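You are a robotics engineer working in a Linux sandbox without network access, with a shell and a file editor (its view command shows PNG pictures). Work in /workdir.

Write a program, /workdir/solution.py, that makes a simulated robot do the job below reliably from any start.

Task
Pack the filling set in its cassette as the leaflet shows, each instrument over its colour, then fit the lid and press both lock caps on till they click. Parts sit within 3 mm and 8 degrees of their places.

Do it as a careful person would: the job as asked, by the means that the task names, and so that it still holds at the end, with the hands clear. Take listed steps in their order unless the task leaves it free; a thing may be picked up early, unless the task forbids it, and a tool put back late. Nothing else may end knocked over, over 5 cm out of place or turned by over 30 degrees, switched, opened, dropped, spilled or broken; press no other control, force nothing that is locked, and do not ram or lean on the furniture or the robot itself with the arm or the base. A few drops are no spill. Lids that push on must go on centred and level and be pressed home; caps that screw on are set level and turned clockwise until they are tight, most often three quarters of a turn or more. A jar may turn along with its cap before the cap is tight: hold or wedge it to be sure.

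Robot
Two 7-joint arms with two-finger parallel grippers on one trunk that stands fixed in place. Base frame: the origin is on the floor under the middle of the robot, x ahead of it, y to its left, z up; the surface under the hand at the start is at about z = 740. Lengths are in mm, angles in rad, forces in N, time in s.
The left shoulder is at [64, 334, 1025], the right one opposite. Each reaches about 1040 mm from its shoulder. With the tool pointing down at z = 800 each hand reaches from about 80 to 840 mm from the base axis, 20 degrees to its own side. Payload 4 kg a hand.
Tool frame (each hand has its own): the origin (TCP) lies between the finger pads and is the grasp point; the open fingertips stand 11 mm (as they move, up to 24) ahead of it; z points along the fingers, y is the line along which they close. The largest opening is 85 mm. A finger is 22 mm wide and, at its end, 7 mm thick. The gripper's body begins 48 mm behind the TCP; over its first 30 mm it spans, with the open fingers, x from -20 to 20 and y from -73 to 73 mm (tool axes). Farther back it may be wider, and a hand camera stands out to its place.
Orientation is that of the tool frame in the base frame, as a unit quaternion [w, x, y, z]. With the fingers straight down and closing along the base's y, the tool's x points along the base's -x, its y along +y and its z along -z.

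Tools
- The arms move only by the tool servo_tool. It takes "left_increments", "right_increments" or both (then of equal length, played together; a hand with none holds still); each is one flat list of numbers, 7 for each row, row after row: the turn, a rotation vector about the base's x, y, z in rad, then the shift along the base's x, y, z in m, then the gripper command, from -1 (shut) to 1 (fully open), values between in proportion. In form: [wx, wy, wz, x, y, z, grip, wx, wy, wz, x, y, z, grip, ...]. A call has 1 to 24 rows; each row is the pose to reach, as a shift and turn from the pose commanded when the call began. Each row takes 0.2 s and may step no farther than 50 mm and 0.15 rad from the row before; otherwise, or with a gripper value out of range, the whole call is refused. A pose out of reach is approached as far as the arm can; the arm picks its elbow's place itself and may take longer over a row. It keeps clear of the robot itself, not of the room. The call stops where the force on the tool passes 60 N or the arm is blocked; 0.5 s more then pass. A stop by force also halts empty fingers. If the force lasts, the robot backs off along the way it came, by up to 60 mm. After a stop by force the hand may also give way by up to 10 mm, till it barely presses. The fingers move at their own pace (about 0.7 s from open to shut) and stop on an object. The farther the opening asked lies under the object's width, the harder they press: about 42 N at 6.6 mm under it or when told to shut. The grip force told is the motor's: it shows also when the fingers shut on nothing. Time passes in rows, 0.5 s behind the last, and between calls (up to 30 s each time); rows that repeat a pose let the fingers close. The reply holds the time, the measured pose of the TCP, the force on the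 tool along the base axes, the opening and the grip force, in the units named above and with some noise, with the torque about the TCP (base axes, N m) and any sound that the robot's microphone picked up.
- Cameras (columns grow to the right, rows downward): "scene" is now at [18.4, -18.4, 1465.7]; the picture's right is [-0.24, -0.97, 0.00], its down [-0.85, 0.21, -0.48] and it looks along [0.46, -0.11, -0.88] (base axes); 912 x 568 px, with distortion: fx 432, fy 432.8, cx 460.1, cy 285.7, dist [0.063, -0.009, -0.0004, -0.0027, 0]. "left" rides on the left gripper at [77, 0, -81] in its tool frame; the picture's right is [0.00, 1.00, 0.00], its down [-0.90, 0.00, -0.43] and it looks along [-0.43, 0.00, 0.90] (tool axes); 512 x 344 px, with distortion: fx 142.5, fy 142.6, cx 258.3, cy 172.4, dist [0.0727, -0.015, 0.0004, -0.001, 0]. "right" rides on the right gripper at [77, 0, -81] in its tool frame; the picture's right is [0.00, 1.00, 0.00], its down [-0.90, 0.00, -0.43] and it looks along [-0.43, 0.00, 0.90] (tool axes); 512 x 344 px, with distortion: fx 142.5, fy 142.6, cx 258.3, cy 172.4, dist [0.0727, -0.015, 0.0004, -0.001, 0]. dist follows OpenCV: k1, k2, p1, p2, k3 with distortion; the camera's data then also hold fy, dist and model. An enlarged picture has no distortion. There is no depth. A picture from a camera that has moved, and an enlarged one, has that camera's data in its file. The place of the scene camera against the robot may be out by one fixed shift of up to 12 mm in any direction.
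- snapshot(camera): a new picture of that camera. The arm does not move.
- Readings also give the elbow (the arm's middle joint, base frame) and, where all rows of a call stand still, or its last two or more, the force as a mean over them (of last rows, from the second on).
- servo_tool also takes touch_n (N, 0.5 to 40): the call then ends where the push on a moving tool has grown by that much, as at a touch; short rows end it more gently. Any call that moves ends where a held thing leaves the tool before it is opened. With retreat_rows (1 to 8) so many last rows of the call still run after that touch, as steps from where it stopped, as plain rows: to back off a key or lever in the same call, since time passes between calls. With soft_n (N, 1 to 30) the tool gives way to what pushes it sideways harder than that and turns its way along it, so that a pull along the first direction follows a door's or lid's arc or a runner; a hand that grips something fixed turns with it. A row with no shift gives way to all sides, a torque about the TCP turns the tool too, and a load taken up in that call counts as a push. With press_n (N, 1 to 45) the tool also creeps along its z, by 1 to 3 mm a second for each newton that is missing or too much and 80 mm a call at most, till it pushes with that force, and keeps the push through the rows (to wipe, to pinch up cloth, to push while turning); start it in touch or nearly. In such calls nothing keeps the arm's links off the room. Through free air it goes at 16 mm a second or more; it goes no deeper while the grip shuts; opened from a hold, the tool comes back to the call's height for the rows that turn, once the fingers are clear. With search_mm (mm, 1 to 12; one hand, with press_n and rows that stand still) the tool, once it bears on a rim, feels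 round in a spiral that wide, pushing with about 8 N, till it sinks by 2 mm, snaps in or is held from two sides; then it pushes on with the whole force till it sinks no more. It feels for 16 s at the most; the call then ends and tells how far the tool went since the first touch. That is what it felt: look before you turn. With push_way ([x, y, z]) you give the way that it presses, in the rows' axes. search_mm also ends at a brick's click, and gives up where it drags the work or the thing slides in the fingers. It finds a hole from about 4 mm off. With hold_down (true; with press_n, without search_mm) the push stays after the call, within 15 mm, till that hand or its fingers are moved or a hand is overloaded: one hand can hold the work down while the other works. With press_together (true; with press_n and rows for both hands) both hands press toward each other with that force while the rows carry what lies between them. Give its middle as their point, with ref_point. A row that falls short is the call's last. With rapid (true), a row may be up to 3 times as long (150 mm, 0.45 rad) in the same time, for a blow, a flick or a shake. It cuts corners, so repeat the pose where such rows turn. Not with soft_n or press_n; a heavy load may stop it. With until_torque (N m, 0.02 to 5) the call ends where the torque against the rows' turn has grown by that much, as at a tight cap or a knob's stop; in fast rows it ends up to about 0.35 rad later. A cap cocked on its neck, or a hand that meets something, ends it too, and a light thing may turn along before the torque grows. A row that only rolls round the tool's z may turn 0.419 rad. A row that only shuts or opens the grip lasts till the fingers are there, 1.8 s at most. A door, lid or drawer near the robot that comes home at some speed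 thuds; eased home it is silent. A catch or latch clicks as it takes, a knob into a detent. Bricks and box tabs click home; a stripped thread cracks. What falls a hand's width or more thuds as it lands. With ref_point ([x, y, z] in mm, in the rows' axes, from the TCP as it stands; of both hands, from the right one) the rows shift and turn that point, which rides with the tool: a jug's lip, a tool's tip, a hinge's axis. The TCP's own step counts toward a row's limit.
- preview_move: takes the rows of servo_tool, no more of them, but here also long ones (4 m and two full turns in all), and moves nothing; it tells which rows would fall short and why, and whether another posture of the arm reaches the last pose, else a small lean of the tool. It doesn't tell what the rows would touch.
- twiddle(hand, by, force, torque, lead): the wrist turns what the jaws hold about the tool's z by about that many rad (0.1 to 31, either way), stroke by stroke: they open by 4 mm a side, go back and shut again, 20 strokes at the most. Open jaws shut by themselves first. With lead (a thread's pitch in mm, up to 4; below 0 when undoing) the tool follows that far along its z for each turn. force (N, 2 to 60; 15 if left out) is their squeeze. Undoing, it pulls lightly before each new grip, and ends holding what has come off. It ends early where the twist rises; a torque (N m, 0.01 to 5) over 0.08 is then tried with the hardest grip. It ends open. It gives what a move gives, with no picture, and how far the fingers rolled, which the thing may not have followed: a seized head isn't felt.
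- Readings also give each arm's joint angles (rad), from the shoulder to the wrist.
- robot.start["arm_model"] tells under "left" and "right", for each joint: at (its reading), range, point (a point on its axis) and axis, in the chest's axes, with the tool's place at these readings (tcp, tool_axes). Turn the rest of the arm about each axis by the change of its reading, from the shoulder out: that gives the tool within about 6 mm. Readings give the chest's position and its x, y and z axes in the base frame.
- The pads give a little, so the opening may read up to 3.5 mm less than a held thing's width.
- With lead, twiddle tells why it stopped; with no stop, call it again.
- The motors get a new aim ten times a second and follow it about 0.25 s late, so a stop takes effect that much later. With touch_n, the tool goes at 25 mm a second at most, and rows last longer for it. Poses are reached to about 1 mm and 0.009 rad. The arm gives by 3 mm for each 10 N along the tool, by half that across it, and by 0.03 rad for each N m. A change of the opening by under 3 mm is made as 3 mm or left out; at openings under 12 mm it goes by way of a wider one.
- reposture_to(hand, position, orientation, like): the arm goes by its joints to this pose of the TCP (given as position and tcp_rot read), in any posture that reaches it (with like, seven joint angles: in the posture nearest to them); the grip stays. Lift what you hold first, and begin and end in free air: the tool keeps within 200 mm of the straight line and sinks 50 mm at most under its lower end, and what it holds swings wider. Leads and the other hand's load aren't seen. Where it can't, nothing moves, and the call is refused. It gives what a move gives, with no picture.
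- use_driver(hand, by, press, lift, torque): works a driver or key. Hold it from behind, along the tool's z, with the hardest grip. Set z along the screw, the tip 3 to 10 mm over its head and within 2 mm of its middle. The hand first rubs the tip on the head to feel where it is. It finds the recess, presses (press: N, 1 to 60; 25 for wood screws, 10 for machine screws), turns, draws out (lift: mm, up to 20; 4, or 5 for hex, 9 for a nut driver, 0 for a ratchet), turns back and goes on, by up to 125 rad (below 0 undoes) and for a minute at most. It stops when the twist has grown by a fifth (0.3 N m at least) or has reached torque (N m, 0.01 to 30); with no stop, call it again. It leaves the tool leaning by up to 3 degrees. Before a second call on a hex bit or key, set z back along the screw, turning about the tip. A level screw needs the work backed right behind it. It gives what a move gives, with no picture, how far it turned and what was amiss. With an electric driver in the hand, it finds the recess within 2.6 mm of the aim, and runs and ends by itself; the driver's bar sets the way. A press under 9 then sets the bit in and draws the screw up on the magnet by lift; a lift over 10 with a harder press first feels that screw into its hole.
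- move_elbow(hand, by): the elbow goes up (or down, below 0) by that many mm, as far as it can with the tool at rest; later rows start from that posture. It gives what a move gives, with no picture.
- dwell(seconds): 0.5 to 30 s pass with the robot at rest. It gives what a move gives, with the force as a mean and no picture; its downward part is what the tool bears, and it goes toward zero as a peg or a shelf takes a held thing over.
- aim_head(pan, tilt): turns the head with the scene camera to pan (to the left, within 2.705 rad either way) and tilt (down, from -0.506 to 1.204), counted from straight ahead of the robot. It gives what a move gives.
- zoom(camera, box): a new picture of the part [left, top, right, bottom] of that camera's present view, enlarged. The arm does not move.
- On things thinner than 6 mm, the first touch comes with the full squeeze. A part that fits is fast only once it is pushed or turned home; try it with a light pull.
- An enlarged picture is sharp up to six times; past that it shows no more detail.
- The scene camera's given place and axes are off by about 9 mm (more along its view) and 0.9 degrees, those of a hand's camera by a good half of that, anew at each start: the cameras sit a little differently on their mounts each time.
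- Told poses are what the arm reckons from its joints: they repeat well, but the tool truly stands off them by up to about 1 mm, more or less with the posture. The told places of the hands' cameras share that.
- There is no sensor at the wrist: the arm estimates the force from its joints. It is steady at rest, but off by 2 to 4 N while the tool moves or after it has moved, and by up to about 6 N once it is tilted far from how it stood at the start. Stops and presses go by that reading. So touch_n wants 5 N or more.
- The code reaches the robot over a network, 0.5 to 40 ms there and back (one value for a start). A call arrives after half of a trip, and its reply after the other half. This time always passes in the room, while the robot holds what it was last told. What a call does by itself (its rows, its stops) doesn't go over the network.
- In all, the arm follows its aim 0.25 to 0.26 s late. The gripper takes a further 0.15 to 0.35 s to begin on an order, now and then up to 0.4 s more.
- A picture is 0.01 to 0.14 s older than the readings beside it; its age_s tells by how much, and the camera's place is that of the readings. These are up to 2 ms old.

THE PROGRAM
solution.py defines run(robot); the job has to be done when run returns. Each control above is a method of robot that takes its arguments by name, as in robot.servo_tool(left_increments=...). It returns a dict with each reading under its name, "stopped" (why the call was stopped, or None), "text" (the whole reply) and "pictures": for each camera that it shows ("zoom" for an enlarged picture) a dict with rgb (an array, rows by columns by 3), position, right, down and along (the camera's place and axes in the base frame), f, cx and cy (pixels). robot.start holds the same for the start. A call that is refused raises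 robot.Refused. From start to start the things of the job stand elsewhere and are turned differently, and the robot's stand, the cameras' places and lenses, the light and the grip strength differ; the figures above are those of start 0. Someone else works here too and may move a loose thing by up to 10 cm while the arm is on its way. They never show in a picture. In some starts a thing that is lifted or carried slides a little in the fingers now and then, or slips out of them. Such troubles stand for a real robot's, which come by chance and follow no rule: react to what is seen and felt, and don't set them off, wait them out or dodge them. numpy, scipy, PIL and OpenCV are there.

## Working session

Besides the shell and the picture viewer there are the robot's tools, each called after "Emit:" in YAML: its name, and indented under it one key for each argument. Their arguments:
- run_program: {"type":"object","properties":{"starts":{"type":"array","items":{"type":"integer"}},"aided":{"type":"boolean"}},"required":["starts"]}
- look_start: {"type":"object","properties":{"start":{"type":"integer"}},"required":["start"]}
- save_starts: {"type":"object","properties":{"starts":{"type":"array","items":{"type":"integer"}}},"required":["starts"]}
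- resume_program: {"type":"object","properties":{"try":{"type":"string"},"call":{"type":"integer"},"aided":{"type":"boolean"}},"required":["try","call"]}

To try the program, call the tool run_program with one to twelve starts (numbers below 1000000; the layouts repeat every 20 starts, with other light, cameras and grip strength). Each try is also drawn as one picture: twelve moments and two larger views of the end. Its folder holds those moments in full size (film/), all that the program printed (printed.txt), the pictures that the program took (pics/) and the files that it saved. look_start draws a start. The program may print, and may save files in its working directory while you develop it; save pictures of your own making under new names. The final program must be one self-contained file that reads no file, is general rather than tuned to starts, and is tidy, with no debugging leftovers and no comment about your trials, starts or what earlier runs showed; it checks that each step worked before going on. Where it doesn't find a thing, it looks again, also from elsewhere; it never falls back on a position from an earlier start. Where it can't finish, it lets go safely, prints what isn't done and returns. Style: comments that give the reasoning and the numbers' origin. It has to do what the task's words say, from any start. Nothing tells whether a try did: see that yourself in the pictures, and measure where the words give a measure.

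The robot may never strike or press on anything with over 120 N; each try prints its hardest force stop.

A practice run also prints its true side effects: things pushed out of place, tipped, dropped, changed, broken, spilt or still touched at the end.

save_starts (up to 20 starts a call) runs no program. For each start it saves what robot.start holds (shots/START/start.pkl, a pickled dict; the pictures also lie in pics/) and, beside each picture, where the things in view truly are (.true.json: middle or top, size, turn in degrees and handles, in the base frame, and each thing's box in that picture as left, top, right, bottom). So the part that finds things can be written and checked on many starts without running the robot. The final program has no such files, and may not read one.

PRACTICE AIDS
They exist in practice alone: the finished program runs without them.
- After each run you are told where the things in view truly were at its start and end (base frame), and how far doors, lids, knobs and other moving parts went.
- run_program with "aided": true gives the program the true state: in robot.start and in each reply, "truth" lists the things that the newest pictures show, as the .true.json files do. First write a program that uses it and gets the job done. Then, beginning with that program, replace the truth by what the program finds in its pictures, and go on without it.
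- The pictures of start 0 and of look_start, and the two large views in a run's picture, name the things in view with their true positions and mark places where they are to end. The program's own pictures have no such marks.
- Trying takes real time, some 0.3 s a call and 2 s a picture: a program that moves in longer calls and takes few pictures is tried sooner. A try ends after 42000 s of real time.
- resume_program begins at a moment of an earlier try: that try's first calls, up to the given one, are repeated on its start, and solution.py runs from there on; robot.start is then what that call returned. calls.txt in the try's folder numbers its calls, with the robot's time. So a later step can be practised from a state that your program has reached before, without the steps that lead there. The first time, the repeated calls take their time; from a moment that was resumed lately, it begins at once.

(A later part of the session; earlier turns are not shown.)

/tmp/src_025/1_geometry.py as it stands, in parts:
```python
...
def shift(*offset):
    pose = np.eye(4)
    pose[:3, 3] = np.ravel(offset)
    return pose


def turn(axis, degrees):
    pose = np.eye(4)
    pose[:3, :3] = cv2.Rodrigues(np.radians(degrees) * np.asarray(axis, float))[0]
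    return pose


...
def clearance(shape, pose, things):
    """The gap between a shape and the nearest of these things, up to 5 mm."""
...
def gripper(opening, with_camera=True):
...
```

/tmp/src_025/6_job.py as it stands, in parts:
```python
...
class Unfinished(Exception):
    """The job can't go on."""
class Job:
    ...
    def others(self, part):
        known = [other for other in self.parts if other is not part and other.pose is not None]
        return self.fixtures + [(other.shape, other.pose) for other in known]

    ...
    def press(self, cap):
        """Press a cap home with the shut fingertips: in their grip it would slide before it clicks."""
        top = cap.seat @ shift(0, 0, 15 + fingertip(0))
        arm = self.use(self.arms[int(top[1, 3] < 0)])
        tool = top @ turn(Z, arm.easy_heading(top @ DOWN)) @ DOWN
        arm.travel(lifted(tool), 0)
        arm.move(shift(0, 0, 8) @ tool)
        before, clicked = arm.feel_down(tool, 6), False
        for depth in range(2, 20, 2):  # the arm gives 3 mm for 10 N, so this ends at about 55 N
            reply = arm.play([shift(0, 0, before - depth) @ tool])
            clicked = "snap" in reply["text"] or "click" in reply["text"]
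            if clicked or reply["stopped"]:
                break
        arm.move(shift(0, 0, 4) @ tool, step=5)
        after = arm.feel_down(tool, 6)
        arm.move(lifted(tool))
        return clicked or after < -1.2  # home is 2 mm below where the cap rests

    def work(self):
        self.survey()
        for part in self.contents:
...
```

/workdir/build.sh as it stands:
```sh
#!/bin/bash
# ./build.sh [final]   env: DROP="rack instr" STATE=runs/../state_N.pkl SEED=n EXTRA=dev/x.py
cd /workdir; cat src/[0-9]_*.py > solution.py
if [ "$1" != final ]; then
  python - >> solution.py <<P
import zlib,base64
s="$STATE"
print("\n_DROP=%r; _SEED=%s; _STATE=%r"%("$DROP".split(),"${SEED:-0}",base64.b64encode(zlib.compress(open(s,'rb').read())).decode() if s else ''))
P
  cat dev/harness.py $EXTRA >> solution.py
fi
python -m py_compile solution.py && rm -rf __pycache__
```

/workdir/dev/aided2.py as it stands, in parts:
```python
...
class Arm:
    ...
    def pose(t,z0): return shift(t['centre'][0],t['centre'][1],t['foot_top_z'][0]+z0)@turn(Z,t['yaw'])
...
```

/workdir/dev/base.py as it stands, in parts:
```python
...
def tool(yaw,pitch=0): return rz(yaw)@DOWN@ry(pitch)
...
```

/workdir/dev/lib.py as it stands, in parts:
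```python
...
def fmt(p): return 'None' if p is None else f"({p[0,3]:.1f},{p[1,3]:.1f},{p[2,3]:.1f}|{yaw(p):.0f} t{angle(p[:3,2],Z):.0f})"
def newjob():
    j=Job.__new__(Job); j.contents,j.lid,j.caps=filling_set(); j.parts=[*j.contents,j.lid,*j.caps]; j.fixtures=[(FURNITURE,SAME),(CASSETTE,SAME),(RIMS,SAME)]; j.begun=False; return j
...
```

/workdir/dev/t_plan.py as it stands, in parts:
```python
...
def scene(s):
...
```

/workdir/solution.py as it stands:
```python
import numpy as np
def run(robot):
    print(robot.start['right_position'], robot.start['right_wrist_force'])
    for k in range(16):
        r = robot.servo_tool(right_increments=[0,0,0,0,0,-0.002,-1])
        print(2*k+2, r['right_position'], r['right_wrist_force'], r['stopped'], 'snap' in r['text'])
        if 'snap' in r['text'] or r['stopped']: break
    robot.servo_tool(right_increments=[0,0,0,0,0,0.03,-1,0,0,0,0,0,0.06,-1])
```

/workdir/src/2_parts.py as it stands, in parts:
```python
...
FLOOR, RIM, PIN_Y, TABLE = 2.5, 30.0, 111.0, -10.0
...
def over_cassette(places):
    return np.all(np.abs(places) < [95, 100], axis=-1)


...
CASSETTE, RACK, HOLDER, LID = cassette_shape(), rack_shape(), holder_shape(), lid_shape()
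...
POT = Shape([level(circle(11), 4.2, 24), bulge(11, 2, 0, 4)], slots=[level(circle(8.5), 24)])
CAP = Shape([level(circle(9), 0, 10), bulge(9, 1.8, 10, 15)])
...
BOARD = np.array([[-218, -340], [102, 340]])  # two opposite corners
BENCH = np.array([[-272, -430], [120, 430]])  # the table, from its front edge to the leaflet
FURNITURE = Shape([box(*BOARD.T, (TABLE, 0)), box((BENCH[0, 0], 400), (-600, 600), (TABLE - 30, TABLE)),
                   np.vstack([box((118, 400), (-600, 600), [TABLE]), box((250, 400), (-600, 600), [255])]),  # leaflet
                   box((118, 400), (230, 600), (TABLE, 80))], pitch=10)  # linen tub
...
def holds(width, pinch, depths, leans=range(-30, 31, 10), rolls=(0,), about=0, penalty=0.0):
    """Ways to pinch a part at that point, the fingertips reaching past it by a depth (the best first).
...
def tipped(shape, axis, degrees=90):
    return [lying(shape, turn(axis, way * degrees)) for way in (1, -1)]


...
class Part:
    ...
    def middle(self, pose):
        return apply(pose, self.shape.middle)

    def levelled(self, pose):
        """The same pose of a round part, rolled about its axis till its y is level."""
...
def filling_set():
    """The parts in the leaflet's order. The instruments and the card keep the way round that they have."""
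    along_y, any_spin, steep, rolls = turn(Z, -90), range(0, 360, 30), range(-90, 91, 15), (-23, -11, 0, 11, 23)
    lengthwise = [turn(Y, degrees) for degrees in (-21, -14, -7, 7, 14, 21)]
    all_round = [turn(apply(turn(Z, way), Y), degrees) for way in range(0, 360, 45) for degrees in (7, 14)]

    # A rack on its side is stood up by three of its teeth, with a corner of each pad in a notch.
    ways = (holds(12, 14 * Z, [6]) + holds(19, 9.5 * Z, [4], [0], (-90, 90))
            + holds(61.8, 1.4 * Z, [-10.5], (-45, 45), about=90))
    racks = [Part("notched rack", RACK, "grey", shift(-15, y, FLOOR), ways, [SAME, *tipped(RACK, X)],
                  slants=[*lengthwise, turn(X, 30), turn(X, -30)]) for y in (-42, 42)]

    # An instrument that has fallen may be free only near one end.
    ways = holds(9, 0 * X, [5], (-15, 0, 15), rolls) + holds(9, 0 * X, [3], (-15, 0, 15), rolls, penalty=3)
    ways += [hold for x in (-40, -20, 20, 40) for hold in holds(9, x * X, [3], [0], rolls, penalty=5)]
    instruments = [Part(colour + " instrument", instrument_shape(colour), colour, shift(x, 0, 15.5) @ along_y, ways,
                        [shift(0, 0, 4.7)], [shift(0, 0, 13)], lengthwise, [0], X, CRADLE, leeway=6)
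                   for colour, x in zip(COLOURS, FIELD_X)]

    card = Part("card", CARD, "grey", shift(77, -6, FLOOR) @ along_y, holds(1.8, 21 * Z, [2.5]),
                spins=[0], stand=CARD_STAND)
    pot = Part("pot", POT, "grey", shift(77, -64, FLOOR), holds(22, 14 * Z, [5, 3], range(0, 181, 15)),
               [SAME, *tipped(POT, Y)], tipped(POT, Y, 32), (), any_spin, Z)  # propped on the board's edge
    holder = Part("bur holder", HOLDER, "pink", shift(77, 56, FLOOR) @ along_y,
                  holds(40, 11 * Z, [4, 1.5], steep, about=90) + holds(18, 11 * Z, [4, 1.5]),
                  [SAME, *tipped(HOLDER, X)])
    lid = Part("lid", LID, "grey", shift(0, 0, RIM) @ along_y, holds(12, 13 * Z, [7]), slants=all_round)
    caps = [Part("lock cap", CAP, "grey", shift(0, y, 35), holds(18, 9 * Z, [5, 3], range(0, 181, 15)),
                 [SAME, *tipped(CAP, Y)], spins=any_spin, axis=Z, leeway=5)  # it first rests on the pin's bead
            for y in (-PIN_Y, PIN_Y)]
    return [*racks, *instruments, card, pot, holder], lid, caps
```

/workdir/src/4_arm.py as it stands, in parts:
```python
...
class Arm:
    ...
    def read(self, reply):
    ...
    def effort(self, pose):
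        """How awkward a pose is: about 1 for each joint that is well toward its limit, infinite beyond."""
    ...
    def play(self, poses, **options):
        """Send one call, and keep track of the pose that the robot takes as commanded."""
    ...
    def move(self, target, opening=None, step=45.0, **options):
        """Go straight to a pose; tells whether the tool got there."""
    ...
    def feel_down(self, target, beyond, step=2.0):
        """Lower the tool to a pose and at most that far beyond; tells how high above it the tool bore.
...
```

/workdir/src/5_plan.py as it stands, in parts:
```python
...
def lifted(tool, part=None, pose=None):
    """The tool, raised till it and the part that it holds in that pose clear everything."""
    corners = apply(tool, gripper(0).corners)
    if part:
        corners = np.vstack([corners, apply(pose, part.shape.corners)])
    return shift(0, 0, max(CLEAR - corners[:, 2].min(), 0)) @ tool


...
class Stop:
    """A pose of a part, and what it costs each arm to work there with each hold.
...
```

```bash
cd /workdir; python - <<'E'
def sub(p,a,b):
    s=open(p).read(); assert s.count(a)==1,(p,a,s.count(a)); open(p,'w').write(s.replace(a,b))
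sub('src/6_job.py','''        before, clicked = arm.feel_down(tool, 6), False
        for depth in range(2, 20, 2):  # the arm gives 3 mm for 10 N, so this ends at about 55 N
            reply = arm.play([shift(0, 0, before - depth) @ tool])
            clicked = "snap" in reply["text"] or "click" in reply["text"]
            if clicked or reply["stopped"]:
                break
        arm.move(shift(0, 0, 4) @ tool, step=5)
        after = arm.feel_down(tool, 6)
        arm.move(lifted(tool))
        return clicked or after < -1.2  # home is 2 mm below where the cap rests
''','''        arm.feel_down(tool, 6)
        for _ in range(25):  # stretched out, the arm gives by as much as 8 mm for 10 N
            reply = arm.play([shift(0, 0, -2) @ arm.aim])
            clicked = "snap" in reply["text"] or "click" in reply["text"]
            firm = reply["stopped"] or reply[arm.side + "_wrist_force"][2] > 50  # no push fit needs over 45 N
            if clicked or firm:
                break
        arm.move(shift(0, 0, 4) @ tool, step=5)
        # A cap that stays silent under the full force may have been home already: then it is felt 2 mm down.
        home = clicked or (firm and arm.feel_down(tool, 6) < -1.5)
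        arm.move(lifted(tool))
        return home
''')
sub('src/2_parts.py','''    pot = Part("pot", POT, "grey", shift(77, -64, FLOOR), holds(22, 14 * Z, [5, 3], range(0, 181, 15)),
               [SAME, *tipped(POT, Y)], tipped(POT, Y, 32), (), any_spin, Z)  # propped on the board's edge
''','''    # A round part that has rolled against something leaves room for the fingers only at its two ends.
    ways = holds(22, 14 * Z, [5, 3], range(0, 181, 15)) + holds(24, 12 * Z, [2, -3], (0, 15), [90], penalty=2)
    pot = Part("pot", POT, "grey", shift(77, -64, FLOOR), ways, [SAME, *tipped(POT, Y)],
               tipped(POT, Y, 32), (), any_spin, Z)  # propped on the board's edge
''')
sub('src/2_parts.py','''    caps = [Part("lock cap", CAP, "grey", shift(0, y, 35), holds(18, 9 * Z, [5, 3], range(0, 181, 15)),
                 [SAME, *tipped(CAP, Y)], spins=any_spin, axis=Z, leeway=5)  # it first rests on the pin's bead
            for y in (-PIN_Y, PIN_Y)]
''','''    ways = holds(18, 9 * Z, [5, 3], range(0, 181, 15)) + holds(15, 7.5 * Z, [2, -3], (0, 15), [90], penalty=2)
    caps = [Part("lock cap", CAP, "grey", shift(0, y, 35), ways, [SAME, *tipped(CAP, Y)], spins=any_spin, axis=Z,
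                 leeway=5) for y in (-PIN_Y, PIN_Y)]  # a cap first rests on the pin's bead
''')
E
cat > dev/t_moved.py <<'E'
import sys; sys.argv,args=sys.argv[:1],sys.argv[1:]
__name__='x'; exec(open('/workdir/dev/t_plan.py').read())
rng=np.random.default_rng(int(args[0])); stat=defaultdict(lambda:[0,0]); t0=time.time(); gap=float(args[2])
while time.time()-t0<float(args[1]):
    s=int(rng.integers(20)); j=scene(s)
    for p in j.parts:
        if p.stand is None:
            things=j.others(p)
            for k in range(200):
                a=rng.uniform(0,6.3); d=rng.uniform(30,100); m=p.middle(p.pose)
                base=p.pose if p.shape is not POT or p.pose[2,2]>.99 else shift(*m[:2],0)@p.rests[1]
                m=p.middle(base)
                P=shift(m[0]+d*np.cos(a),m[1]+d*np.sin(a),0)@turn(Z,rng.uniform(-180,180) if p.axis is Z else rng.uniform(-30,30))@shift(-m[0],-m[1],0)@base
                c=p.middle(P); on=np.all((c[:2]>BOARD[0]+3)&(c[:2]<BOARD[1]-3))
                if not on: P=shift(0,0,TABLE)@P
                if c[0]<BENCH[0,0]+10 or over_cassette(c[:2]): continue
                solid=[t for t in things if t[0] is not FURNITURE]
                if clearance(p.shape,shift(0,0,.3)@P,things)>0 and clearance(p.shape,P,solid)>gap: break
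            else: p.pose=p.seat; continue
            P=p.levelled(P); st=Stop(p,P,j.arms,things); stat[p.name][0]+=1
            if not st.poses: stat[p.name][1]+=1; print(s,p.name,fmt(P),round(clearance(p.shape,P,solid),1),flush=True)
        p.pose=p.seat
print(dict(stat))
E
export OMP_NUM_THREADS=1; timeout 560 python dev/t_moved.py 1 420 1 > /tmp/m1.txt 2>&1 & timeout 560 python dev/t_moved.py 2 420 1 > /tmp/m2.txt 2>&1; wait; cat /tmp/m1.txt /tmp/m2.txt
```

```text
9 notched rack (-158.9,110.1,0.0|110 t0) 5.0
3 lock cap (-228.5,298.1,-10.0|-0 t0) 5.0
14 notched rack (-212.7,81.5,0.0|86 t0) 5.0
3 notched rack (-105.9,50.0,0.0|86 t0) 1.4
1 notched rack (-116.5,79.0,0.0|98 t0) 2.6
18 lock cap (-229.9,273.7,-10.0|-0 t0) 5.0
10 notched rack (-213.4,96.9,0.0|100 t0) 2.9
8 notched rack (-205.8,98.2,0.0|92 t0) 5.0
7 lock cap (-154.6,351.8,-10.0|-0 t0) 5.0
1 notched rack (-252.9,44.6,-10.0|69 t0) 2.0
16 notched rack (-113.4,-15.6,0.0|88 t0) 2.3
10 notched rack (-213.0,89.3,0.0|84 t0) 5.0
5 notched rack (-184.5,91.6,0.0|107 t0) 2.7
4 notched rack (-113.3,-6.3,0.0|96 t0) 5.0
6 notched rack (-116.6,29.3,0.0|94 t0) 5.0
6 notched rack (-107.9,33.1,0.0|85 t0) 1.3
7 notched rack (-202.7,26.8,0.0|93 t0) 2.5
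1 notched rack (-158.8,76.0,0.0|99 t0) 3.1
16 notched rack (-207.1,103.2,0.0|90 t0) 5.0
5 notched rack (-171.2,47.6,0.0|95 t0) 5.0
16 notched rack (-230.8,33.3,-10.0|87 t0) 5.0
11 notched rack (-116.3,11.2,0.0|96 t0) 5.0
0 notched rack (-212.9,54.3,0.0|86 t0) 5.0
2 lock cap (-231.4,277.9,-10.0|-0 t0) 5.0
1 lock cap (-182.4,352.2,-10.0|-0 t0) 5.0
1 lock cap (-229.5,221.0,-10.0|-0 t0) 5.0
6 notched rack (-207.7,122.8,0.0|97 t0) 1.2
6 notched rack (-112.1,14.3,0.0|89 t0) 4.4
13 notched rack (-211.8,17.9,0.0|83 t0) 4.6
10 notched rack (-210.6,41.0,0.0|94 t0) 5.0
7 notched rack (-163.4,77.4,0.0|95 t0) 5.0
13 notched rack (-203.6,17.0,0.0|88 t0) 3.3
0 notched rack (-209.8,44.8,0.0|91 t0) 5.0
13 notched rack (-229.0,20.2,-10.0|90 t0) 5.0
11 notched rack (-168.1,55.7,0.0|93 t0) 1.6
4 notched rack (-227.2,95.5,-10.0|89 t0) 5.0
19 notched rack (-160.5,11.6,0.0|94 t0) 5.0
18 notched rack (-201.7,111.7,0.0|92 t0) 1.7
5 notched rack (-169.8,19.5,0.0|105 t0) 1.9
11 notched rack (-164.3,-9.0,0.0|90 t0) 5.0
8 notched rack (-210.8,112.2,0.0|78 t0) 5.0
14 notched rack (-212.5,80.5,0.0|84 t0) 5.0
4 notched rack (-164.1,-23.9,0.0|86 t0) 3.5
4 lock cap (-228.9,248.3,-10.0|-0 t0) 5.0
4 notched rack (-206.6,21.3,0.0|91 t0) 5.0
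18 notched rack (-199.4,19.8,0.0|90 t0) 1.2
9 notched rack (-164.0,85.1,0.0|88 t0) 5.0
17 notched rack (-112.1,30.3,0.0|89 t0) 5.0
1 notched rack (-107.2,100.2,0.0|93 t0) 2.2
5 notched rack (-204.1,-54.1,0.0|100 t0) 3.5
8 notched rack (-203.9,103.9,0.0|92 t0) 3.5
11 notched rack (-210.6,52.0,0.0|83 t0) 3.2
11 lock cap (-181.6,349.2,-10.0|0 t0) 5.0
16 notched rack (-209.2,46.9,0.0|90 t0) 5.0
18 bur holder (-109.2,-96.6,0.0|-98 t0) 2.6
17 notched rack (-116.7,24.1,0.0|94 t0) 5.0
17 bur holder (-126.0,-187.0,0.0|30 t0) 2.2
3 notched rack (-196.8,52.6,0.0|84 t0) 1.5
{'notched rack': [414, 48], 'pot': [207, 0], 'bur holder': [207, 2], 'lid': [207, 0], 'lock cap': [414, 8]}
2 notched rack (-212.9,45.6,0.0|90 t0) 5.0
8 notched rack (-211.7,62.9,0.0|93 t0) 5.0
4 notched rack (-166.6,86.7,0.0|91 t0) 5.0
12 notched rack (-212.5,103.5,0.0|72 t0) 2.4
18 notched rack (-212.8,112.5,0.0|85 t0) 5.0
13 notched rack (-164.2,138.9,0.0|105 t0) 5.0
13 lock cap (-229.8,212.3,-10.0|-0 t0) 5.0
2 lock cap (-190.4,355.0,-10.0|-0 t0) 5.0
0 notched rack (-166.5,138.3,0.0|92 t0) 5.0
11 notched rack (-152.7,-36.9,0.0|90 t0) 4.7
18 notched rack (-112.9,21.9,0.0|96 t0) 3.7
18 notched rack (-111.1,35.9,0.0|94 t0) 5.0
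11 notched rack (-209.8,108.6,0.0|63 t0) 1.1
13 notched rack (-203.4,47.2,0.0|91 t0) 3.7
2 notched rack (-209.3,74.4,0.0|87 t0) 5.0
2 bur holder (-113.8,-25.6,0.0|-63 t0) 2.2
11 notched rack (-213.7,105.7,0.0|76 t0) 5.0
1 notched rack (-103.4,108.0,0.0|82 t0) 3.1
13 notched rack (-111.4,20.2,0.0|86 t0) 1.2
13 lock cap (-228.6,157.7,-10.0|-0 t0) 5.0
2 notched rack (-115.4,31.9,0.0|96 t0) 5.0
14 lock cap (-229.8,205.4,-10.0|-0 t0) 5.0
0 notched rack (-205.7,85.0,0.0|85 t0) 3.8
0 lock cap (-228.0,313.8,-10.0|0 t0) 5.0
4 notched rack (-211.7,81.9,0.0|95 t0) 5.0
8 notched rack (-201.4,129.2,0.0|84 t0) 3.3
8 notched rack (-106.3,61.4,0.0|88 t0) 3.5
12 notched rack (-113.8,23.3,0.0|98 t0) 2.5
9 notched rack (-210.4,12.8,0.0|90 t0) 5.0
15 notched rack (-198.7,126.4,0.0|69 t0) 1.2
19 notched rack (-209.8,117.6,0.0|72 t0) 5.0
18 notched rack (-214.3,74.2,0.0|81 t0) 5.0
18 lock cap (-211.7,355.1,-10.0|0 t0) 5.0
12 notched rack (-163.7,79.6,0.0|88 t0) 5.0
14 notched rack (-208.8,45.4,0.0|98 t0) 1.9
10 notched rack (-212.4,96.6,0.0|76 t0) 4.9
10 notched rack (-230.3,48.1,-10.0|88 t0) 5.0
9 notched rack (-115.8,12.2,0.0|101 t0) 1.5
17 notched rack (-160.0,110.5,0.0|115 t0) 3.7
19 notched rack (-159.3,121.0,0.0|93 t0) 5.0
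6 notched rack (-213.2,15.8,0.0|81 t0) 3.1
7 notched rack (-161.3,103.3,0.0|104 t0) 5.0
0 notched rack (-115.2,-22.4,0.0|100 t0) 1.6
9 notched rack (-110.0,56.4,0.0|91 t0) 5.0
15 notched rack (-208.8,96.2,0.0|86 t0) 5.0
15 notched rack (-109.0,58.8,0.0|-99 t0) 1.7
11 lock cap (-173.3,349.1,-10.0|0 t0) 5.0
10 notched rack (-162.6,-19.7,0.0|96 t0) 3.0
16 notched rack (-160.3,99.7,0.0|105 t0) 4.5
12 notched rack (-232.2,53.3,-10.0|84 t0) 5.0
11 notched rack (-232.8,58.3,-10.0|96 t0) 5.0
11 lock cap (-228.8,123.7,-10.0|-0 t0) 5.0
8 notched rack (-204.9,102.5,0.0|79 t0) 1.8
17 lock cap (-205.2,349.2,-10.0|0 t0) 5.0
4 notched rack (-171.5,-37.4,0.0|105 t0) 1.5
6 notched rack (-209.4,48.5,0.0|94 t0) 5.0
14 notched rack (-210.2,46.6,0.0|87 t0) 5.0
15 notched rack (-152.1,139.1,0.0|106 t0) 3.1
15 notched rack (-229.8,58.9,-10.0|-92 t0) 5.0
10 notched rack (-167.1,116.8,0.0|109 t0) 2.3
5 notched rack (-225.7,77.2,-10.0|91 t0) 5.0
7 notched rack (-209.8,8.5,0.0|102 t0) 1.3
7 lock cap (-227.8,327.1,-10.0|-0 t0) 5.0
3 notched rack (-161.1,75.5,0.0|79 t0) 2.8
7 notched rack (-210.3,70.3,0.0|97 t0) 3.4
4 notched rack (-211.2,109.4,0.0|90 t0) 5.0
0 notched rack (-209.3,58.9,0.0|90 t0) 5.0
0 notched rack (-213.1,82.7,0.0|88 t0) 5.0
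9 notched rack (-201.0,43.0,0.0|91 t0) 1.5
15 notched rack (-211.6,5.9,0.0|93 t0) 5.0
6 notched rack (-160.0,118.8,0.0|92 t0) 5.0
1 notched rack (-209.1,108.4,0.0|92 t0) 2.2
1 lock cap (-229.1,308.6,-10.0|-0 t0) 5.0
12 bur holder (-115.4,-7.2,0.0|-63 t0) 3.9
5 notched rack (-105.0,44.5,0.0|91 t0) 2.8
13 notched rack (-114.9,-38.8,0.0|101 t0) 2.1
13 notched rack (-113.0,34.1,0.0|88 t0) 5.0
{'notched rack': [418, 64], 'pot': [209, 0], 'bur holder': [209, 2], 'lid': [209, 0], 'lock cap': [418, 11]}
```

```bash
cd /workdir; python - <<'E'
def sub(p,a,b):
    s=open(p).read(); assert s.count(a)==1,(p,a,s.count(a)); open(p,'w').write(s.replace(a,b))
sub('src/2_parts.py','''    # A rack on its side is stood up by three of its teeth, with a corner of each pad in a notch.
    ways = (holds(12, 14 * Z, [6]) + holds(19, 9.5 * Z, [4], [0], (-90, 90))
            + holds(61.8, 1.4 * Z, [-10.5], (-45, 45), about=90))
''','''    # A rack that is hemmed in, or lies on its side, is taken by three teeth, with a corner of each pad in a notch.
    ways = (holds(12, 14 * Z, [6]) + holds(19, 9.5 * Z, [4], [0], (-90, 90))
            + holds(61.8, 1.4 * Z, [-10.5], (-45, 45), about=90)
            + [hold for y in (-13, 13) for hold in holds(61.8, (0, y, 13), [4], [0], about=90, penalty=4)])
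''')
sub('src/2_parts.py','''    ways = holds(18, 9 * Z, [5, 3], range(0, 181, 15)) + holds(15, 7.5 * Z, [2, -3], (0, 15), [90], penalty=2)
''','''    ways = (holds(18, 9 * Z, [5, 3], range(0, 181, 15)) + holds(15, 7.5 * Z, [2, -3], (0, 15), [90], penalty=2)
            + holds(18, 12.5 * Z, [2], [0], penalty=6))  # by the head alone, beside the board's edge
''')
E
export OMP_NUM_THREADS=1; timeout 560 python dev/t_moved.py 1 300 1 > /tmp/m1.txt 2>&1 & timeout 560 python dev/t_moved.py 2 300 1 > /tmp/m2.txt 2>&1; wait; cat /tmp/m1.txt /tmp/m2.txt | tail -40; python - <<'E'
exec(open('dev/lib.py').read())
j=newjob(); p=j.parts[0]
for h in p.holds[-4:]:
    print(h.tool[:3,3], [round(clearance(gripper(h.width+m),h.tool,[(RACK,SAME)]),2) for m in (0,3.5,7)])
E
```

```text
3 lock cap (-228.5,298.1,-10.0|-0 t0) 5.0
18 lock cap (-229.9,273.7,-10.0|-0 t0) 5.0
7 lock cap (-154.6,351.8,-10.0|-0 t0) 5.0
16 notched rack (-113.4,-15.6,0.0|88 t0) 2.3
4 notched rack (-113.3,-6.3,0.0|96 t0) 5.0
16 notched rack (-207.1,103.2,0.0|90 t0) 5.0
2 lock cap (-231.4,277.9,-10.0|-0 t0) 5.0
1 lock cap (-182.4,352.2,-10.0|-0 t0) 5.0
1 lock cap (-229.5,221.0,-10.0|-0 t0) 5.0
11 notched rack (-164.3,-9.0,0.0|90 t0) 5.0
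4 notched rack (-164.1,-23.9,0.0|86 t0) 3.5
{'notched rack': [278, 5], 'pot': [139, 0], 'bur holder': [139, 0], 'lid': [139, 0], 'lock cap': [278, 6]}
13 lock cap (-229.8,212.3,-10.0|-0 t0) 5.0
2 lock cap (-190.4,355.0,-10.0|-0 t0) 5.0
2 notched rack (-209.3,74.4,0.0|87 t0) 5.0
2 bur holder (-113.8,-25.6,0.0|-63 t0) 2.2
13 lock cap (-228.6,157.7,-10.0|-0 t0) 5.0
14 lock cap (-229.8,205.4,-10.0|-0 t0) 5.0
0 lock cap (-228.0,313.8,-10.0|0 t0) 5.0
18 lock cap (-211.7,355.1,-10.0|0 t0) 5.0
0 notched rack (-115.2,-22.4,0.0|100 t0) 1.6
11 lock cap (-173.3,349.1,-10.0|0 t0) 5.0
10 notched rack (-162.6,-19.7,0.0|96 t0) 3.0
11 lock cap (-228.8,123.7,-10.0|-0 t0) 5.0
{'notched rack': [286, 3], 'pot': [143, 0], 'bur holder': [143, 1], 'lid': [143, 0], 'lock cap': [286, 8]}
[ -0.   -13.    27.63] [np.float64(0.0), np.float64(0.6), np.float64(0.2)]
[  0.   -13.    27.63] [np.float64(-0.0), np.float64(0.6), np.float64(0.2)]
[-0.   13.   27.63] [np.float64(0.0), np.float64(0.6), np.float64(0.2)]
[ 0.   13.   27.63] [np.float64(-0.0), np.float64(0.6), np.float64(0.2)]
```

```bash
cd /workdir; export OMP_NUM_THREADS=1; grep -n "head alone" src/2_parts.py; python - <<'E'
import sys; __name__='x'; exec(open('/workdir/dev/t_plan.py').read())
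j=scene(3); p=j.caps[0]; P=shift(-228.5,298.1,-10)
for h in p.holds[-2:]:
    T=P@h.tool
    print(T[:3,3],[round(clearance(gripper(h.width+m),T,[t]),2) for m in (0,3.5) for t in j.others(p)[:1]], [a.effort(T) for a in j.arms])
print(len(Stop(p,P,j.arms,j.others(p)).poses))
print([round(j.arms[0].effort(P@turn(Z,s)@p.holds[-1].tool),1) for s in range(0,360,30)])
E
```

```text
190:            + holds(18, 12.5 * Z, [2], [0], penalty=6))  # by the head alone, beside the board's edge
[-228.5  298.1   24.9] [np.float64(1.25), np.float64(1.25)] [inf, inf]
[-228.5  298.1   24.9] [np.float64(1.25), np.float64(1.25)] [inf, inf]
0
[inf, inf, inf, inf, inf, inf, inf, inf, inf, inf, inf, inf]
```

```bash
cd /workdir; python - <<'E'
def sub(p,a,b):
    s=open(p).read(); assert s.count(a)==1,(p,a,s.count(a)); open(p,'w').write(s.replace(a,b))
sub('src/2_parts.py','''    ways = (holds(18, 9 * Z, [5, 3], range(0, 181, 15)) + holds(15, 7.5 * Z, [2, -3], (0, 15), [90], penalty=2)
            + holds(18, 12.5 * Z, [2], [0], penalty=6))  # by the head alone, beside the board's edge
''','''    # A cap is narrower than the pads, so beside a wall or the board's edge it is taken off their middle.
    ways = holds(18, 9 * Z, [5, 3], range(0, 181, 15)) + holds(15, 7.5 * Z, [2, -3], (0, 15), [90], penalty=2)
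    ways += [hold for x in (-6, 6) for hold in holds(18, (x, 0, 9), [3], (0, 15), penalty=4)]
''')
E
export OMP_NUM_THREADS=1; timeout 560 python dev/t_moved.py 1 300 1 > /tmp/m1.txt 2>&1 & timeout 560 python dev/t_moved.py 2 300 1 > /tmp/m2.txt 2>&1; wait; cat /tmp/m1.txt /tmp/m2.txt | grep -v "^[0-9]* notch"; cat dev/x_tip.py
```

```text
2 lock cap (-231.4,277.9,-10.0|-0 t0) 5.0
1 lock cap (-182.4,352.2,-10.0|-0 t0) 5.0
{'notched rack': [274, 5], 'pot': [137, 0], 'bur holder': [137, 0], 'lid': [137, 0], 'lock cap': [274, 2]}
2 lock cap (-190.4,355.0,-10.0|-0 t0) 5.0
2 bur holder (-113.8,-25.6,0.0|-63 t0) 2.2
18 lock cap (-211.7,355.1,-10.0|0 t0) 5.0
11 lock cap (-173.3,349.1,-10.0|0 t0) 5.0
{'notched rack': [280, 3], 'pot': [140, 0], 'bur holder': [140, 1], 'lid': [140, 0], 'lock cap': [280, 3]}

_TIP = ('rack', 'holder', 'cap'); _tipped = set(); _pack2 = Job.pack
def _hop(j, part, ch):
    for c, (a, h), s0, s1 in sorted(ch, key=lambda c: c[0])[:20]:
        pl = Plan(j.arms[a], part.holds[h], s0.poses[a, h], s1.poses[a, h]); s, t = pl.source @ pl.hold.tool, pl.target @ pl.hold.tool
        if np.isfinite(c) and j.use(pl.arm).can_reach([lifted(backed(s)), s, lifted(t, part, pl.target), t, lifted(backed(t))]):
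            _log('plan TIP', part.name, pl.arm.side, _fmt(pl.source), _fmt(pl.target), pl.hold.width)
            if j.take(part, pl) is not None:
                j.lower(part, pl.hold, pl.target); part.pose = j.arm.pose @ inverse(pl.hold.tool); j.let_go(pl.hold.width + RELEASE)
            break
    j.find(part)
def _p2(j, part):
    if any(w in part.name for w in _TIP) and id(part) not in _tipped and not part.packed:
        _tipped.add(id(part))
        for _ in range(3):
            if abs(part.pose[2, 2]) < .3: break
            things = j.others(part); src = Stop(part, part.pose, j.arms, things); free = list(free_poses(part, things))
            side = [Stop(part, q, j.arms, things) for q in free if abs(q[2, 2]) < .1]
            ch = [(src.cost[k] + s.cost[k] + 4 * _rng.random(), k, src, s) for s in side for k in src.poses.keys() & s.poses.keys()]
            if not any(np.isfinite(c[0]) for c in ch):
                up = [Stop(part, q, j.arms, things) for q in free if abs(q[2, 2]) > .9]
                ch = [(src.cost[k] + u.cost[k] + min(np.min(u.cost + s.cost) for s in side), k, src, u) for u in up for k in src.poses.keys() & u.poses.keys()]
            _hop(j, part, ch)
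    _pack2(j, part)
Job.pack = _p2
```

```bash
cd /workdir; STATE=runs/028_start154/state_324.pkl ./build.sh
```

```text
(no output)
```

Emit:
resume_program:
  try: "028_start154"
  call: 324

```text
start 154: the program ran to its end; ended at 766 s after 244 calls; force stops 0; side effects: none; picture: runs/030_start154/film.png
truly, at the start (base frame, mm): small bur holder middle [425.0, -53.0, 762.0], turned -5.0 degrees; small steel pot middle [317.0, -135.0, 751.0], turned 82.0 degrees; indicator card middle [391.0, -50.0, 762.0], turned -90.0 degrees; notched rack middle [438.0, 70.0, 759.0], turned 0.0 degrees; notched rack middle [388.0, 70.0, 759.0], turned 0.0 degrees; red handled mirror middle [461.0, -241.0, 763.0], turned -90.0 degrees; orange handled probe middle [551.0, -240.0, 763.0], turned -90.0 degrees; yellow handled probe middle [640.0, -240.0, 763.0], turned -90.0 degrees; green handled excavator middle [416.0, -227.0, 763.0], turned -90.0 degrees; blue handled plugger middle [596.0, -227.0, 763.0], turned -90.0 degrees; purple handled burnisher middle [506.0, -227.0, 763.0], turned -90.0 degrees; slotted steel lid middle [549.0, 253.0, 760.0], turned 0.0 degrees; lock cap middle [405.0, 268.0, 757.0], turned 89.0 degrees; lock cap middle [392.0, 183.0, 757.0], turned 47.0 degrees; filling set cassette middle [574.0, 15.0, 771.0], turned -90.0 degrees; work board middle [516.0, 15.0, 751.0], turned -90.0 degrees
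truly, at the end (base frame, mm): small bur holder middle [651.0, 72.0, 765.0], turned 91.0 degrees; small steel pot middle [652.0, -48.0, 765.0], turned -100.0 degrees; indicator card middle [651.0, 10.0, 765.0], turned -90.0 degrees; notched rack middle [559.0, 57.0, 762.0], turned -90.0 degrees; notched rack middle [559.0, -27.0, 762.0], turned -90.0 degrees; red handled mirror middle [499.0, 1.0, 766.0], turned -90.0 degrees; orange handled probe middle [523.0, 1.0, 766.0], turned -90.0 degrees; yellow handled probe middle [546.0, 2.0, 766.0], turned -90.0 degrees; green handled excavator middle [571.0, 15.0, 766.0], turned -90.0 degrees; blue handled plugger middle [595.0, 14.0, 766.0], turned -90.0 degrees; purple handled burnisher middle [619.0, 15.0, 766.0], turned -90.0 degrees; slotted steel lid middle [574.0, 14.0, 790.0], turned -89.0 degrees; lock cap middle [574.0, 126.0, 791.0], turned 58.0 degrees; lock cap middle [574.0, -96.0, 791.0], turned 48.0 degrees; linen tub middle [816.0, 410.0, 782.0], turned -90.0 degrees; orange t-shirt middle [825.0, 420.0, 779.0], its own corners (two of the hem, then the upper outer ends) [[744.0, 425.0, 746.0], [820.0, 443.0, 745.0], [841.0, 322.0, 745.0], [764.0, 493.0, 747.0]], the middle of its top edge [917.0, 367.0, 746.0], 17% lying open
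The set is packed and locked.
```

```bash
cd /workdir; grep -v "spot\|inspect" runs/030_start154/log.txt | cut -c1-170 | head -60; ls runs/028_start199/state_4*
```

```text
[ 327  469.1] plan pot left (-227.2,-52.1,1.0|98.4 t90) (-200.2,317.1,11.0|168.4 t90) w 24 lean 0 0
[ 330  472.9]    follow #1 0.68 (-227.2,-52.1,1.0|98.4 t90) -> (-229.1,-52.2,1.0|97.3 t90)
[ 332  475.1]    follow #2 0.72 (-229.1,-52.2,1.0|97.3 t90) -> (-229.2,-52.1,1.0|97.1 t90)
[ 334  478.3]    grip 0 23.9 42.0
[ 346  491.8]    feel 0.28 off [ 0.24 -0.41] lag 2.28 F [0.8, 0.7, 5.3] w 23.9
[ 348  494.0]    grip 27.5 27.4 0.0
[ 351  496.4]    follow #3 0.73 (-200.2,317.1,11.0|168.4 t90) -> (-200.3,316.1,11.0|169.4 t90)
[ 352  496.4] plan pot left (-200.3,316.1,11.0|151.0 t90) (52.0,-150.0,0.0|90.0 t0) w 22 lean 45 45
[ 356  522.5]    follow #4 0.66 (-200.3,316.1,11.0|151.0 t90) -> (-201.2,316.2,11.0|149.6 t90)
[ 358  525.1]    follow #5 0.58 (-201.2,316.2,11.0|149.6 t90) -> (-200.4,315.3,11.0|150.4 t90)
[ 360  528.5]    grip 0 22.0 42.0
[ 372  545.2]    feel 1.22 off [ 0.33 -0.76] lag 1.22 F [1.8, -0.1, 2.4] w 22.0
[ 374  547.5]    grip 25.5 25.5 0.1
[ 377  549.9]    follow #6 0.70 (52.0,-150.0,0.0|90.0 t0) -> (52.1,-150.9,0.0|83.8 t0)
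[ 382  560.6] plan pot right (52.1,-150.9,0.0|30.0 t0) (77.0,-64.0,2.5|-0.0 t0) w 22 lean 0 0
[ 384  562.9]    follow #7 0.82 (52.1,-150.9,0.0|30.0 t0) -> (52.8,-151.5,0.0|49.3 t0)
[ 386  564.9]    follow #8 0.85 (52.8,-151.5,0.0|30.0 t0) -> (52.8,-151.5,0.0|27.6 t0)
[ 388  568.3]    grip 0 21.7 42.0
[ 391  571.5]      inhand 0.73 [0.2, 0.3, 0.1, -0.1, -0.0, 0.0] slid 0.78 [-0.0, 0.3, 0.5, 0.0, 1.8, 0.0]
[ 391  571.5]    follow #9 0.74 (0.0,0.0,0.0|-0.0 t0) -> (0.1,0.6,0.0|0.2 t0)
[ 392  572.9]      held (76.6,-63.3,60.2|-0.2 t0) [ 76.6 -63.4  74.3] 21.7 []
[ 401  581.1]    feel 0.92 off [0.49 0.07] lag 2.92 F [-0.9, -0.2, 5.2] w 21.7
[ 403  583.6]    grip 25.5 25.1 0.0
[ 406  586.0]    follow #10 0.83 (77.0,-64.0,2.5|-0.0 t0) -> (77.1,-64.3,2.5|-6.4 t0)
[ 406  586.0] packed pot (77.1,-64.3,2.5|0.0 t0)
[ 409  591.0] plan bur holder left (-149.2,-68.0,0.0|174.9 t0) (77.0,56.0,2.5|-90.0 t0) w 40 lean 0 0
[ 413  598.3]    follow #11 0.65 (-149.2,-68.0,0.0|174.9 t0) -> (-149.5,-67.2,0.0|174.8 t0)
[ 415  600.4]    follow #12 0.63 (-149.5,-67.2,0.0|174.8 t0) -> (-149.6,-67.3,0.0|175.1 t0)
[ 417  604.2]    grip 0 39.9 41.2
[ 421  610.1]      inhand 0.69 [-0.4, 1.0, -0.2, -0.1, 0.0, -0.0] slid 0.71 [-0.7, 1.1, 0.1, -0.7, -0.7, -0.6]
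[ 421  610.1]    follow #13 0.73 (0.0,0.0,0.0|-0.0 t0) -> (0.1,-0.5,0.0|0.7 t0)
[ 422  611.6]      held (77.6,57.1,60.3|-90.0 t0) [77.7 57.1 67.3] 39.9 []
[ 431  620.1]    feel 0.90 off [ 0.09 -0.24] lag 2.9 F [-0.3, 0.8, 5.8] w 39.9
[ 433  622.6]    grip 43.5 43.7 0.2
[ 436  625.0]    follow #14 0.83 (77.0,56.0,2.5|-90.0 t0) -> (76.9,56.0,2.5|-89.7 t0)
[ 436  625.0] packed bur holder (76.9,56.0,2.5|-89.7 t0)
[ 448  640.3] checked
[ 451  644.5] plan lid left (-24.8,238.0,0.0|0.1 t0) (0.0,0.0,30.0|-90.0 t0) w 12 lean 0 0
[ 453  646.6]    follow #19 0.89 (-24.8,238.0,0.0|0.1 t0) -> (-23.0,238.8,0.0|-0.7 t0)
[ 455  648.8]    follow #20 0.88 (-23.0,238.8,0.0|-0.7 t0) -> (-22.5,238.7,0.0|-0.7 t0)
[ 457  652.1]    grip 0 12.2 41.5
[ 461  657.6]      inhand 0.83 [0.8, 0.6, -0.0, 0.1, 0.1, -0.0] slid 0.83 [0.8, 0.6, -0.1, 0.1, 0.1, -0.0]
[ 461  657.6]      held (0.5,-0.5,60.3|-89.8 t0) [ 0.5 -0.5 61.8] 12.2 []
[ 465  661.4]    feel 9.98 off [-0.42  0.04] lag 1.98 F [-0.6, 0.0, 1.5] w 12.2
[ 470  665.7]    feel 10.78 off [0.38 0.42] lag 2.78 F [-0.4, 0.6, 2.2] w 12.2
[ 480  673.5]    feel -0.32 off [0.48 0.05] lag 1.68 F [0.7, 1.5, 0.5] w 12.2
[ 482  676.0]    grip 15.5 15.2 0.0
[ 485  678.4]    follow #22 0.85 (0.0,0.0,30.0|-90.0 t0) -> (-0.5,-0.0,30.0|-90.1 t0)
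[ 485  678.4] packed lid (-0.5,-0.0,30.0|-90.1 t0)
[ 486  678.4] plan lock cap left (-181.5,167.5,0.0|-30.0 t0) (0.0,-111.0,35.0|-30.0 t0) w 18 lean 0 0
[ 488  682.3]    follow #23 0.79 (-181.5,167.5,0.0|-30.0 t0) -> (-180.4,170.0,0.0|-33.7 t0)
[ 490  684.5]    follow #24 0.78 (-180.4,170.0,0.0|-30.0 t0) -> (-180.6,170.1,0.0|-32.1 t0)
[ 492  687.8]    grip 0 17.5 42.0
[ 495  692.1]      inhand 0.63 [-0.3, 1.3, -0.2, -0.0, 0.0, -0.0] slid 0.67 [-1.8, 1.3, 1.1, -0.0, -2.5, 0.0]
[ 495  692.1]    follow #25 0.83 (0.0,0.0,30.0|-90.0 t0) -> (-0.9,-0.1,30.0|-90.1 t0)
[ 496  693.5]      held (1.2,-109.9,60.4|-30.0 t0) [   1.2 -109.9   65.4] 17.5 []
[ 503  699.1]    feel 4.52 off [-0.07 -0.24] lag 2.52 F [-0.5, 1.6, 3.5] w 17.5
[ 505  701.3]    grip 21.5 21.7 0.1
[ 508  703.7]    follow #26 0.85 (0.0,-111.0,35.0|-30.0 t0) -> (-0.9,-110.4,35.0|-31.5 t0)
[ 508  703.7] packed lock cap (-0.9,-110.4,35.0|0.0 t0)
runs/028_start199/state_407.pkl
runs/028_start199/state_446.pkl
runs/028_start199/state_473.pkl
```

```bash
cd /workdir; tail -12 runs/030_start154/log.txt | cut -c1-120 | grep -v follow; STATE=runs/028_start199/state_473.pkl ./build.sh
```

```text
[ 532  731.7]    grip 0 17.9 41.6
[ 535  735.1]      inhand 0.61 [-0.0, 1.1, 0.0, 0.0, -0.0, 0.0] slid 0.65 [-1.7, 1.0, 1.8, 0.3, -3.4, 0.0]
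[ 536  736.5]      held (0.3,112.1,59.9|-29.7 t0) [  0.3 112.1  64.9] 17.9 []
[ 545  743.4]    feel 0.12 off [ 0.45 -0.03] lag 2.12 F [-0.2, 0.6, 4.6] w 17.9
[ 547  745.9]    grip 21.5 21.7 0.0
[ 550  748.3] packed lock cap (0.9,111.2,35.0|0.0 t0)
[ 557  754.2]    feel -0.80 off [ 0.28 -0.29] lag 1.2 F [3.0, 0.0, 1.5] w 0.0
[ 564  759.1]    ! servo_tool None ['heard: snap']
[ 566  762.1] pressed True
[ 568  765.5] end 965s
```

Emit:
resume_program:
  try: "028_start199"
  call: 473

```text
start 199: the program ran to its end; ended at 709 s after 93 calls; force stops 0; side effects: none; picture: runs/031_start199/film.png
truly, at the start (base frame, mm): small bur holder middle [541.0, -100.0, 762.0], turned -90.0 degrees; small steel pot middle [653.0, -189.0, 762.0], turned 66.0 degrees; indicator card middle [491.0, -100.0, 762.0], turned -90.0 degrees; notched rack middle [538.0, 20.0, 759.0], turned 0.0 degrees; notched rack middle [488.0, 20.0, 759.0], turned 0.0 degrees; red handled mirror middle [561.0, -291.0, 763.0], turned -90.0 degrees; orange handled probe middle [651.0, -290.0, 763.0], turned -90.0 degrees; yellow handled probe middle [740.0, -289.0, 763.0], turned -90.0 degrees; green handled excavator middle [516.0, -277.0, 763.0], turned -90.0 degrees; blue handled plugger middle [696.0, -277.0, 763.0], turned -90.0 degrees; purple handled burnisher middle [606.0, -277.0, 763.0], turned -90.0 degrees; slotted steel lid middle [646.0, 226.0, 760.0], turned 179.0 degrees; lock cap middle [490.0, 257.0, 757.0], turned -130.0 degrees; lock cap middle [479.0, 184.0, 757.0], turned -136.0 degrees; work board middle [616.0, -35.0, 751.0], turned -90.0 degrees; filling set cassette middle [674.0, -35.0, 771.0], turned -90.0 degrees
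truly, at the end (base frame, mm): small bur holder middle [751.0, 22.0, 765.0], turned -90.0 degrees; small steel pot middle [752.0, -98.0, 765.0], turned 1.0 degrees; indicator card middle [751.0, -41.0, 765.0], turned -90.0 degrees; notched rack middle [659.0, 7.0, 762.0], turned -90.0 degrees; notched rack middle [659.0, -76.0, 762.0], turned -90.0 degrees; red handled mirror middle [599.0, -49.0, 766.0], turned -90.0 degrees; orange handled probe middle [623.0, -48.0, 766.0], turned -90.0 degrees; yellow handled probe middle [646.0, -47.0, 766.0], turned -90.0 degrees; green handled excavator middle [671.0, -36.0, 766.0], turned -89.0 degrees; blue handled plugger middle [695.0, -35.0, 766.0], turned -90.0 degrees; purple handled burnisher middle [719.0, -35.0, 766.0], turned -90.0 degrees; slotted steel lid middle [675.0, -34.0, 790.0], turned 90.0 degrees; lock cap middle [675.0, -145.0, 791.0], turned 140.0 degrees; lock cap middle [674.0, 77.0, 791.0], turned -132.0 degrees; work board middle [616.0, -35.0, 751.0], turned -90.0 degrees
The set is packed and locked.
```

```bash
cd /workdir; grep "feel\|snap\|pressed" runs/031_start199/log.txt | cut -c1-120; cat > dev/x_teeth.py <<'E'

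_pack3 = Job.pack
def _p3(j, part):
    if part.shape is not RACK: raise Unfinished('enough')
    every = part.holds; part.holds = every[-4:]
    _ch = Job.choose
    def once(j, p):
        r = _ch(j, p); Job.choose = _ch; p.holds = every; return r
    Job.choose = once
    _pack3(j, part)
Job.pack = _p3
E
STATE=runs/019_start121/state_92.pkl EXTRA=dev/x_teeth.py ./build.sh
```

```text
[ 496  634.2]    feel -0.07 off [-0.19 -0.91] lag 1.93 F [1.2, 1.9, 1.8] w 17.6
[ 511  652.7]    feel -1.00 off [0.69 0.75] lag 3.0 F [-0.6, -0.8, 4.4] w 0.0
[ 519  658.6]    ! servo_tool None ['heard: snap']
[ 521  661.7] pressed True
[ 540  683.3]    feel 4.97 off [ 0.3 -0.3] lag 2.97 F [-0.5, 0.4, 6.1] w 17.6
[ 553  695.0]    feel -1.20 off [0.27 0.21] lag 2.8 F [1.4, -0.5, 3.3] w 0.0
[ 562  701.7]    ! servo_tool None ['heard: snap']
[ 564  705.0] pressed True
```

Emit:
resume_program:
  try: "019_start121"
  call: 92

```text
start 121: the program ran to its end; ended at 204 s after 68 calls; force stops 0; side effects: none; picture: runs/032_start121/film.png
truly, at the start (base frame, mm): small bur holder middle [320.0, 125.0, 762.0], turned 171.0 degrees; small steel pot middle [243.0, 4.0, 756.0], turned 150.0 degrees; indicator card middle [291.0, -100.0, 762.0], turned -90.0 degrees; notched rack middle [338.0, 20.0, 759.0], turned 0.0 degrees; notched rack middle [288.0, 20.0, 759.0], turned 0.0 degrees; red handled mirror middle [361.0, -291.0, 763.0], turned -90.0 degrees; orange handled probe middle [451.0, -290.0, 763.0], turned -90.0 degrees; yellow handled probe middle [540.0, -289.0, 763.0], turned -90.0 degrees; green handled excavator middle [316.0, -277.0, 763.0], turned -90.0 degrees; blue handled plugger middle [496.0, -277.0, 763.0], turned -90.0 degrees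; purple handled burnisher middle [406.0, -277.0, 763.0], turned -90.0 degrees; slotted steel lid middle [470.0, 264.0, 760.0], turned -92.0 degrees; lock cap middle [287.0, 264.0, 757.0], turned -105.0 degrees; lock cap middle [281.0, 174.0, 757.0], turned 37.0 degrees; filling set cassette middle [474.0, -35.0, 771.0], turned -90.0 degrees; work board middle [416.0, -35.0, 751.0], turned -90.0 degrees
truly, at the end (base frame, mm): small bur holder middle [320.0, 125.0, 762.0], turned 171.0 degrees; small steel pot middle [243.0, 4.0, 756.0], turned 150.0 degrees; indicator card middle [291.0, -100.0, 762.0], turned -90.0 degrees; notched rack middle [459.0, -77.0, 762.0], turned 90.0 degrees; notched rack middle [459.0, 7.0, 762.0], turned 90.0 degrees; red handled mirror middle [361.0, -291.0, 763.0], turned -90.0 degrees; orange handled probe middle [451.0, -290.0, 763.0], turned -90.0 degrees; yellow handled probe middle [540.0, -289.0, 763.0], turned -90.0 degrees; green handled excavator middle [316.0, -277.0, 763.0], turned -90.0 degrees; blue handled plugger middle [496.0, -277.0, 763.0], turned -90.0 degrees; purple handled burnisher middle [406.0, -277.0, 763.0], turned -90.0 degrees; slotted steel lid middle [470.0, 264.0, 760.0], turned -92.0 degrees; lock cap middle [287.0, 264.0, 757.0], turned -105.0 degrees; lock cap middle [281.0, 174.0, 757.0], turned 37.0 degrees; orange t-shirt middle [725.0, 370.0, 779.0], its own corners (two of the hem, then the upper outer ends) [[644.0, 375.0, 746.0], [720.0, 393.0, 745.0], [741.0, 272.0, 745.0], [664.0, 443.0, 747.0]], the middle of its top edge [817.0, 318.0, 746.0], 17% lying open; linen tub middle [716.0, 360.0, 782.0], turned -90.0 degrees
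Stopped: enough
Not done: red instrument, orange instrument, yellow instrument, green instrument, blue instrument, purple instrument, card, pot, bur holder, lid, lock cap, lock cap
```

```bash
cd /workdir; grep -v "spot\|inspect" runs/032_start121/log.txt | cut -c1-170 | head -60
```

```text
[  93    0.0] plan notched rack right (-136.1,55.2,0.0|90.3 t0) (-15.0,-42.0,2.5|180.0 t0) w 61.8 lean 0 0
[  96  131.8]    follow #1 0.79 (-136.1,55.2,0.0|90.3 t0) -> (-136.1,54.7,0.0|90.0 t0)
[  98  134.2]    follow #2 0.77 (-136.1,54.7,0.0|90.0 t0) -> (-136.2,54.7,0.0|90.0 t0)
[ 100  138.1]    grip 0 58.8 41.8
[ 104  143.4]      inhand 0.39 [-0.6, -0.2, -0.3, 0.0, 0.1, 0.0] slid 0.60 [-5.7, -0.2, 5.6, 0.1, 1.2, 0.2]
[ 104  143.4]    follow #3 0.81 (0.0,0.0,0.0|-0.0 t0) -> (-0.0,0.1,0.0|-0.1 t0)
[ 105  144.8]      held (-14.7,-41.0,59.7|180.0 t0) [-14.7 -41.   63.7] 58.8 []
[ 113  152.4]    feel 1.97 off [-0.36  0.34] lag 1.97 F [2.2, -1.5, 5.0] w 58.8
[ 115  154.6]    grip 65.3 65.6 0.0
[ 118  157.0]    follow #4 0.66 (-15.0,-42.0,2.5|180.0 t0) -> (-14.6,-43.1,2.5|179.9 t0)
[ 118  157.0] packed notched rack (-14.6,-43.1,2.5|179.9 t0)
[ 119  157.0] plan notched rack right (-185.8,55.1,0.0|90.0 t0) (-15.0,42.0,2.5|180.0 t0) w 61.8 lean 0 0
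[ 122  161.1]    follow #5 0.77 (-185.8,55.1,0.0|90.0 t0) -> (-186.2,54.2,0.0|90.1 t0)
[ 124  163.4]    follow #6 0.76 (-186.2,54.2,0.0|90.1 t0) -> (-186.3,54.3,0.0|90.1 t0)
[ 126  167.9]    grip 0 58.8 41.7
[ 130  174.2]      inhand 0.41 [-0.8, -0.0, -0.4, -0.2, 0.0, 0.0] slid 0.44 [-1.4, -0.1, -0.1, -0.1, -1.5, 0.3]
[ 130  174.2]    follow #7 0.80 (0.0,0.0,0.0|-0.0 t0) -> (-0.1,-0.8,0.0|-0.0 t0)
[ 131  175.6]      held (-15.6,43.2,59.8|-179.7 t0) [-15.6  43.1  63.8] 58.8 []
[ 137  181.8]    feel 5.81 off [0.1  0.62] lag 1.81 F [-0.9, -1.4, 3.7] w 58.8
[ 143  186.8]    feel 7.91 off [-0.2  -0.08] lag 1.91 F [0.1, -0.8, 3.4] w 58.8
[ 152  194.0]    feel 1.91 off [0.1  0.02] lag 1.91 F [-1.6, -2.7, 4.5] w 58.8
[ 154  196.2]    grip 65.3 65.6 0.0
[ 157  198.7]    follow #8 0.65 (-15.0,42.0,2.5|180.0 t0) -> (-14.6,41.9,2.5|179.8 t0)
[ 157  198.7] packed notched rack (-14.6,41.9,2.5|179.8 t0)
[ 160  204.2] end 240s
```

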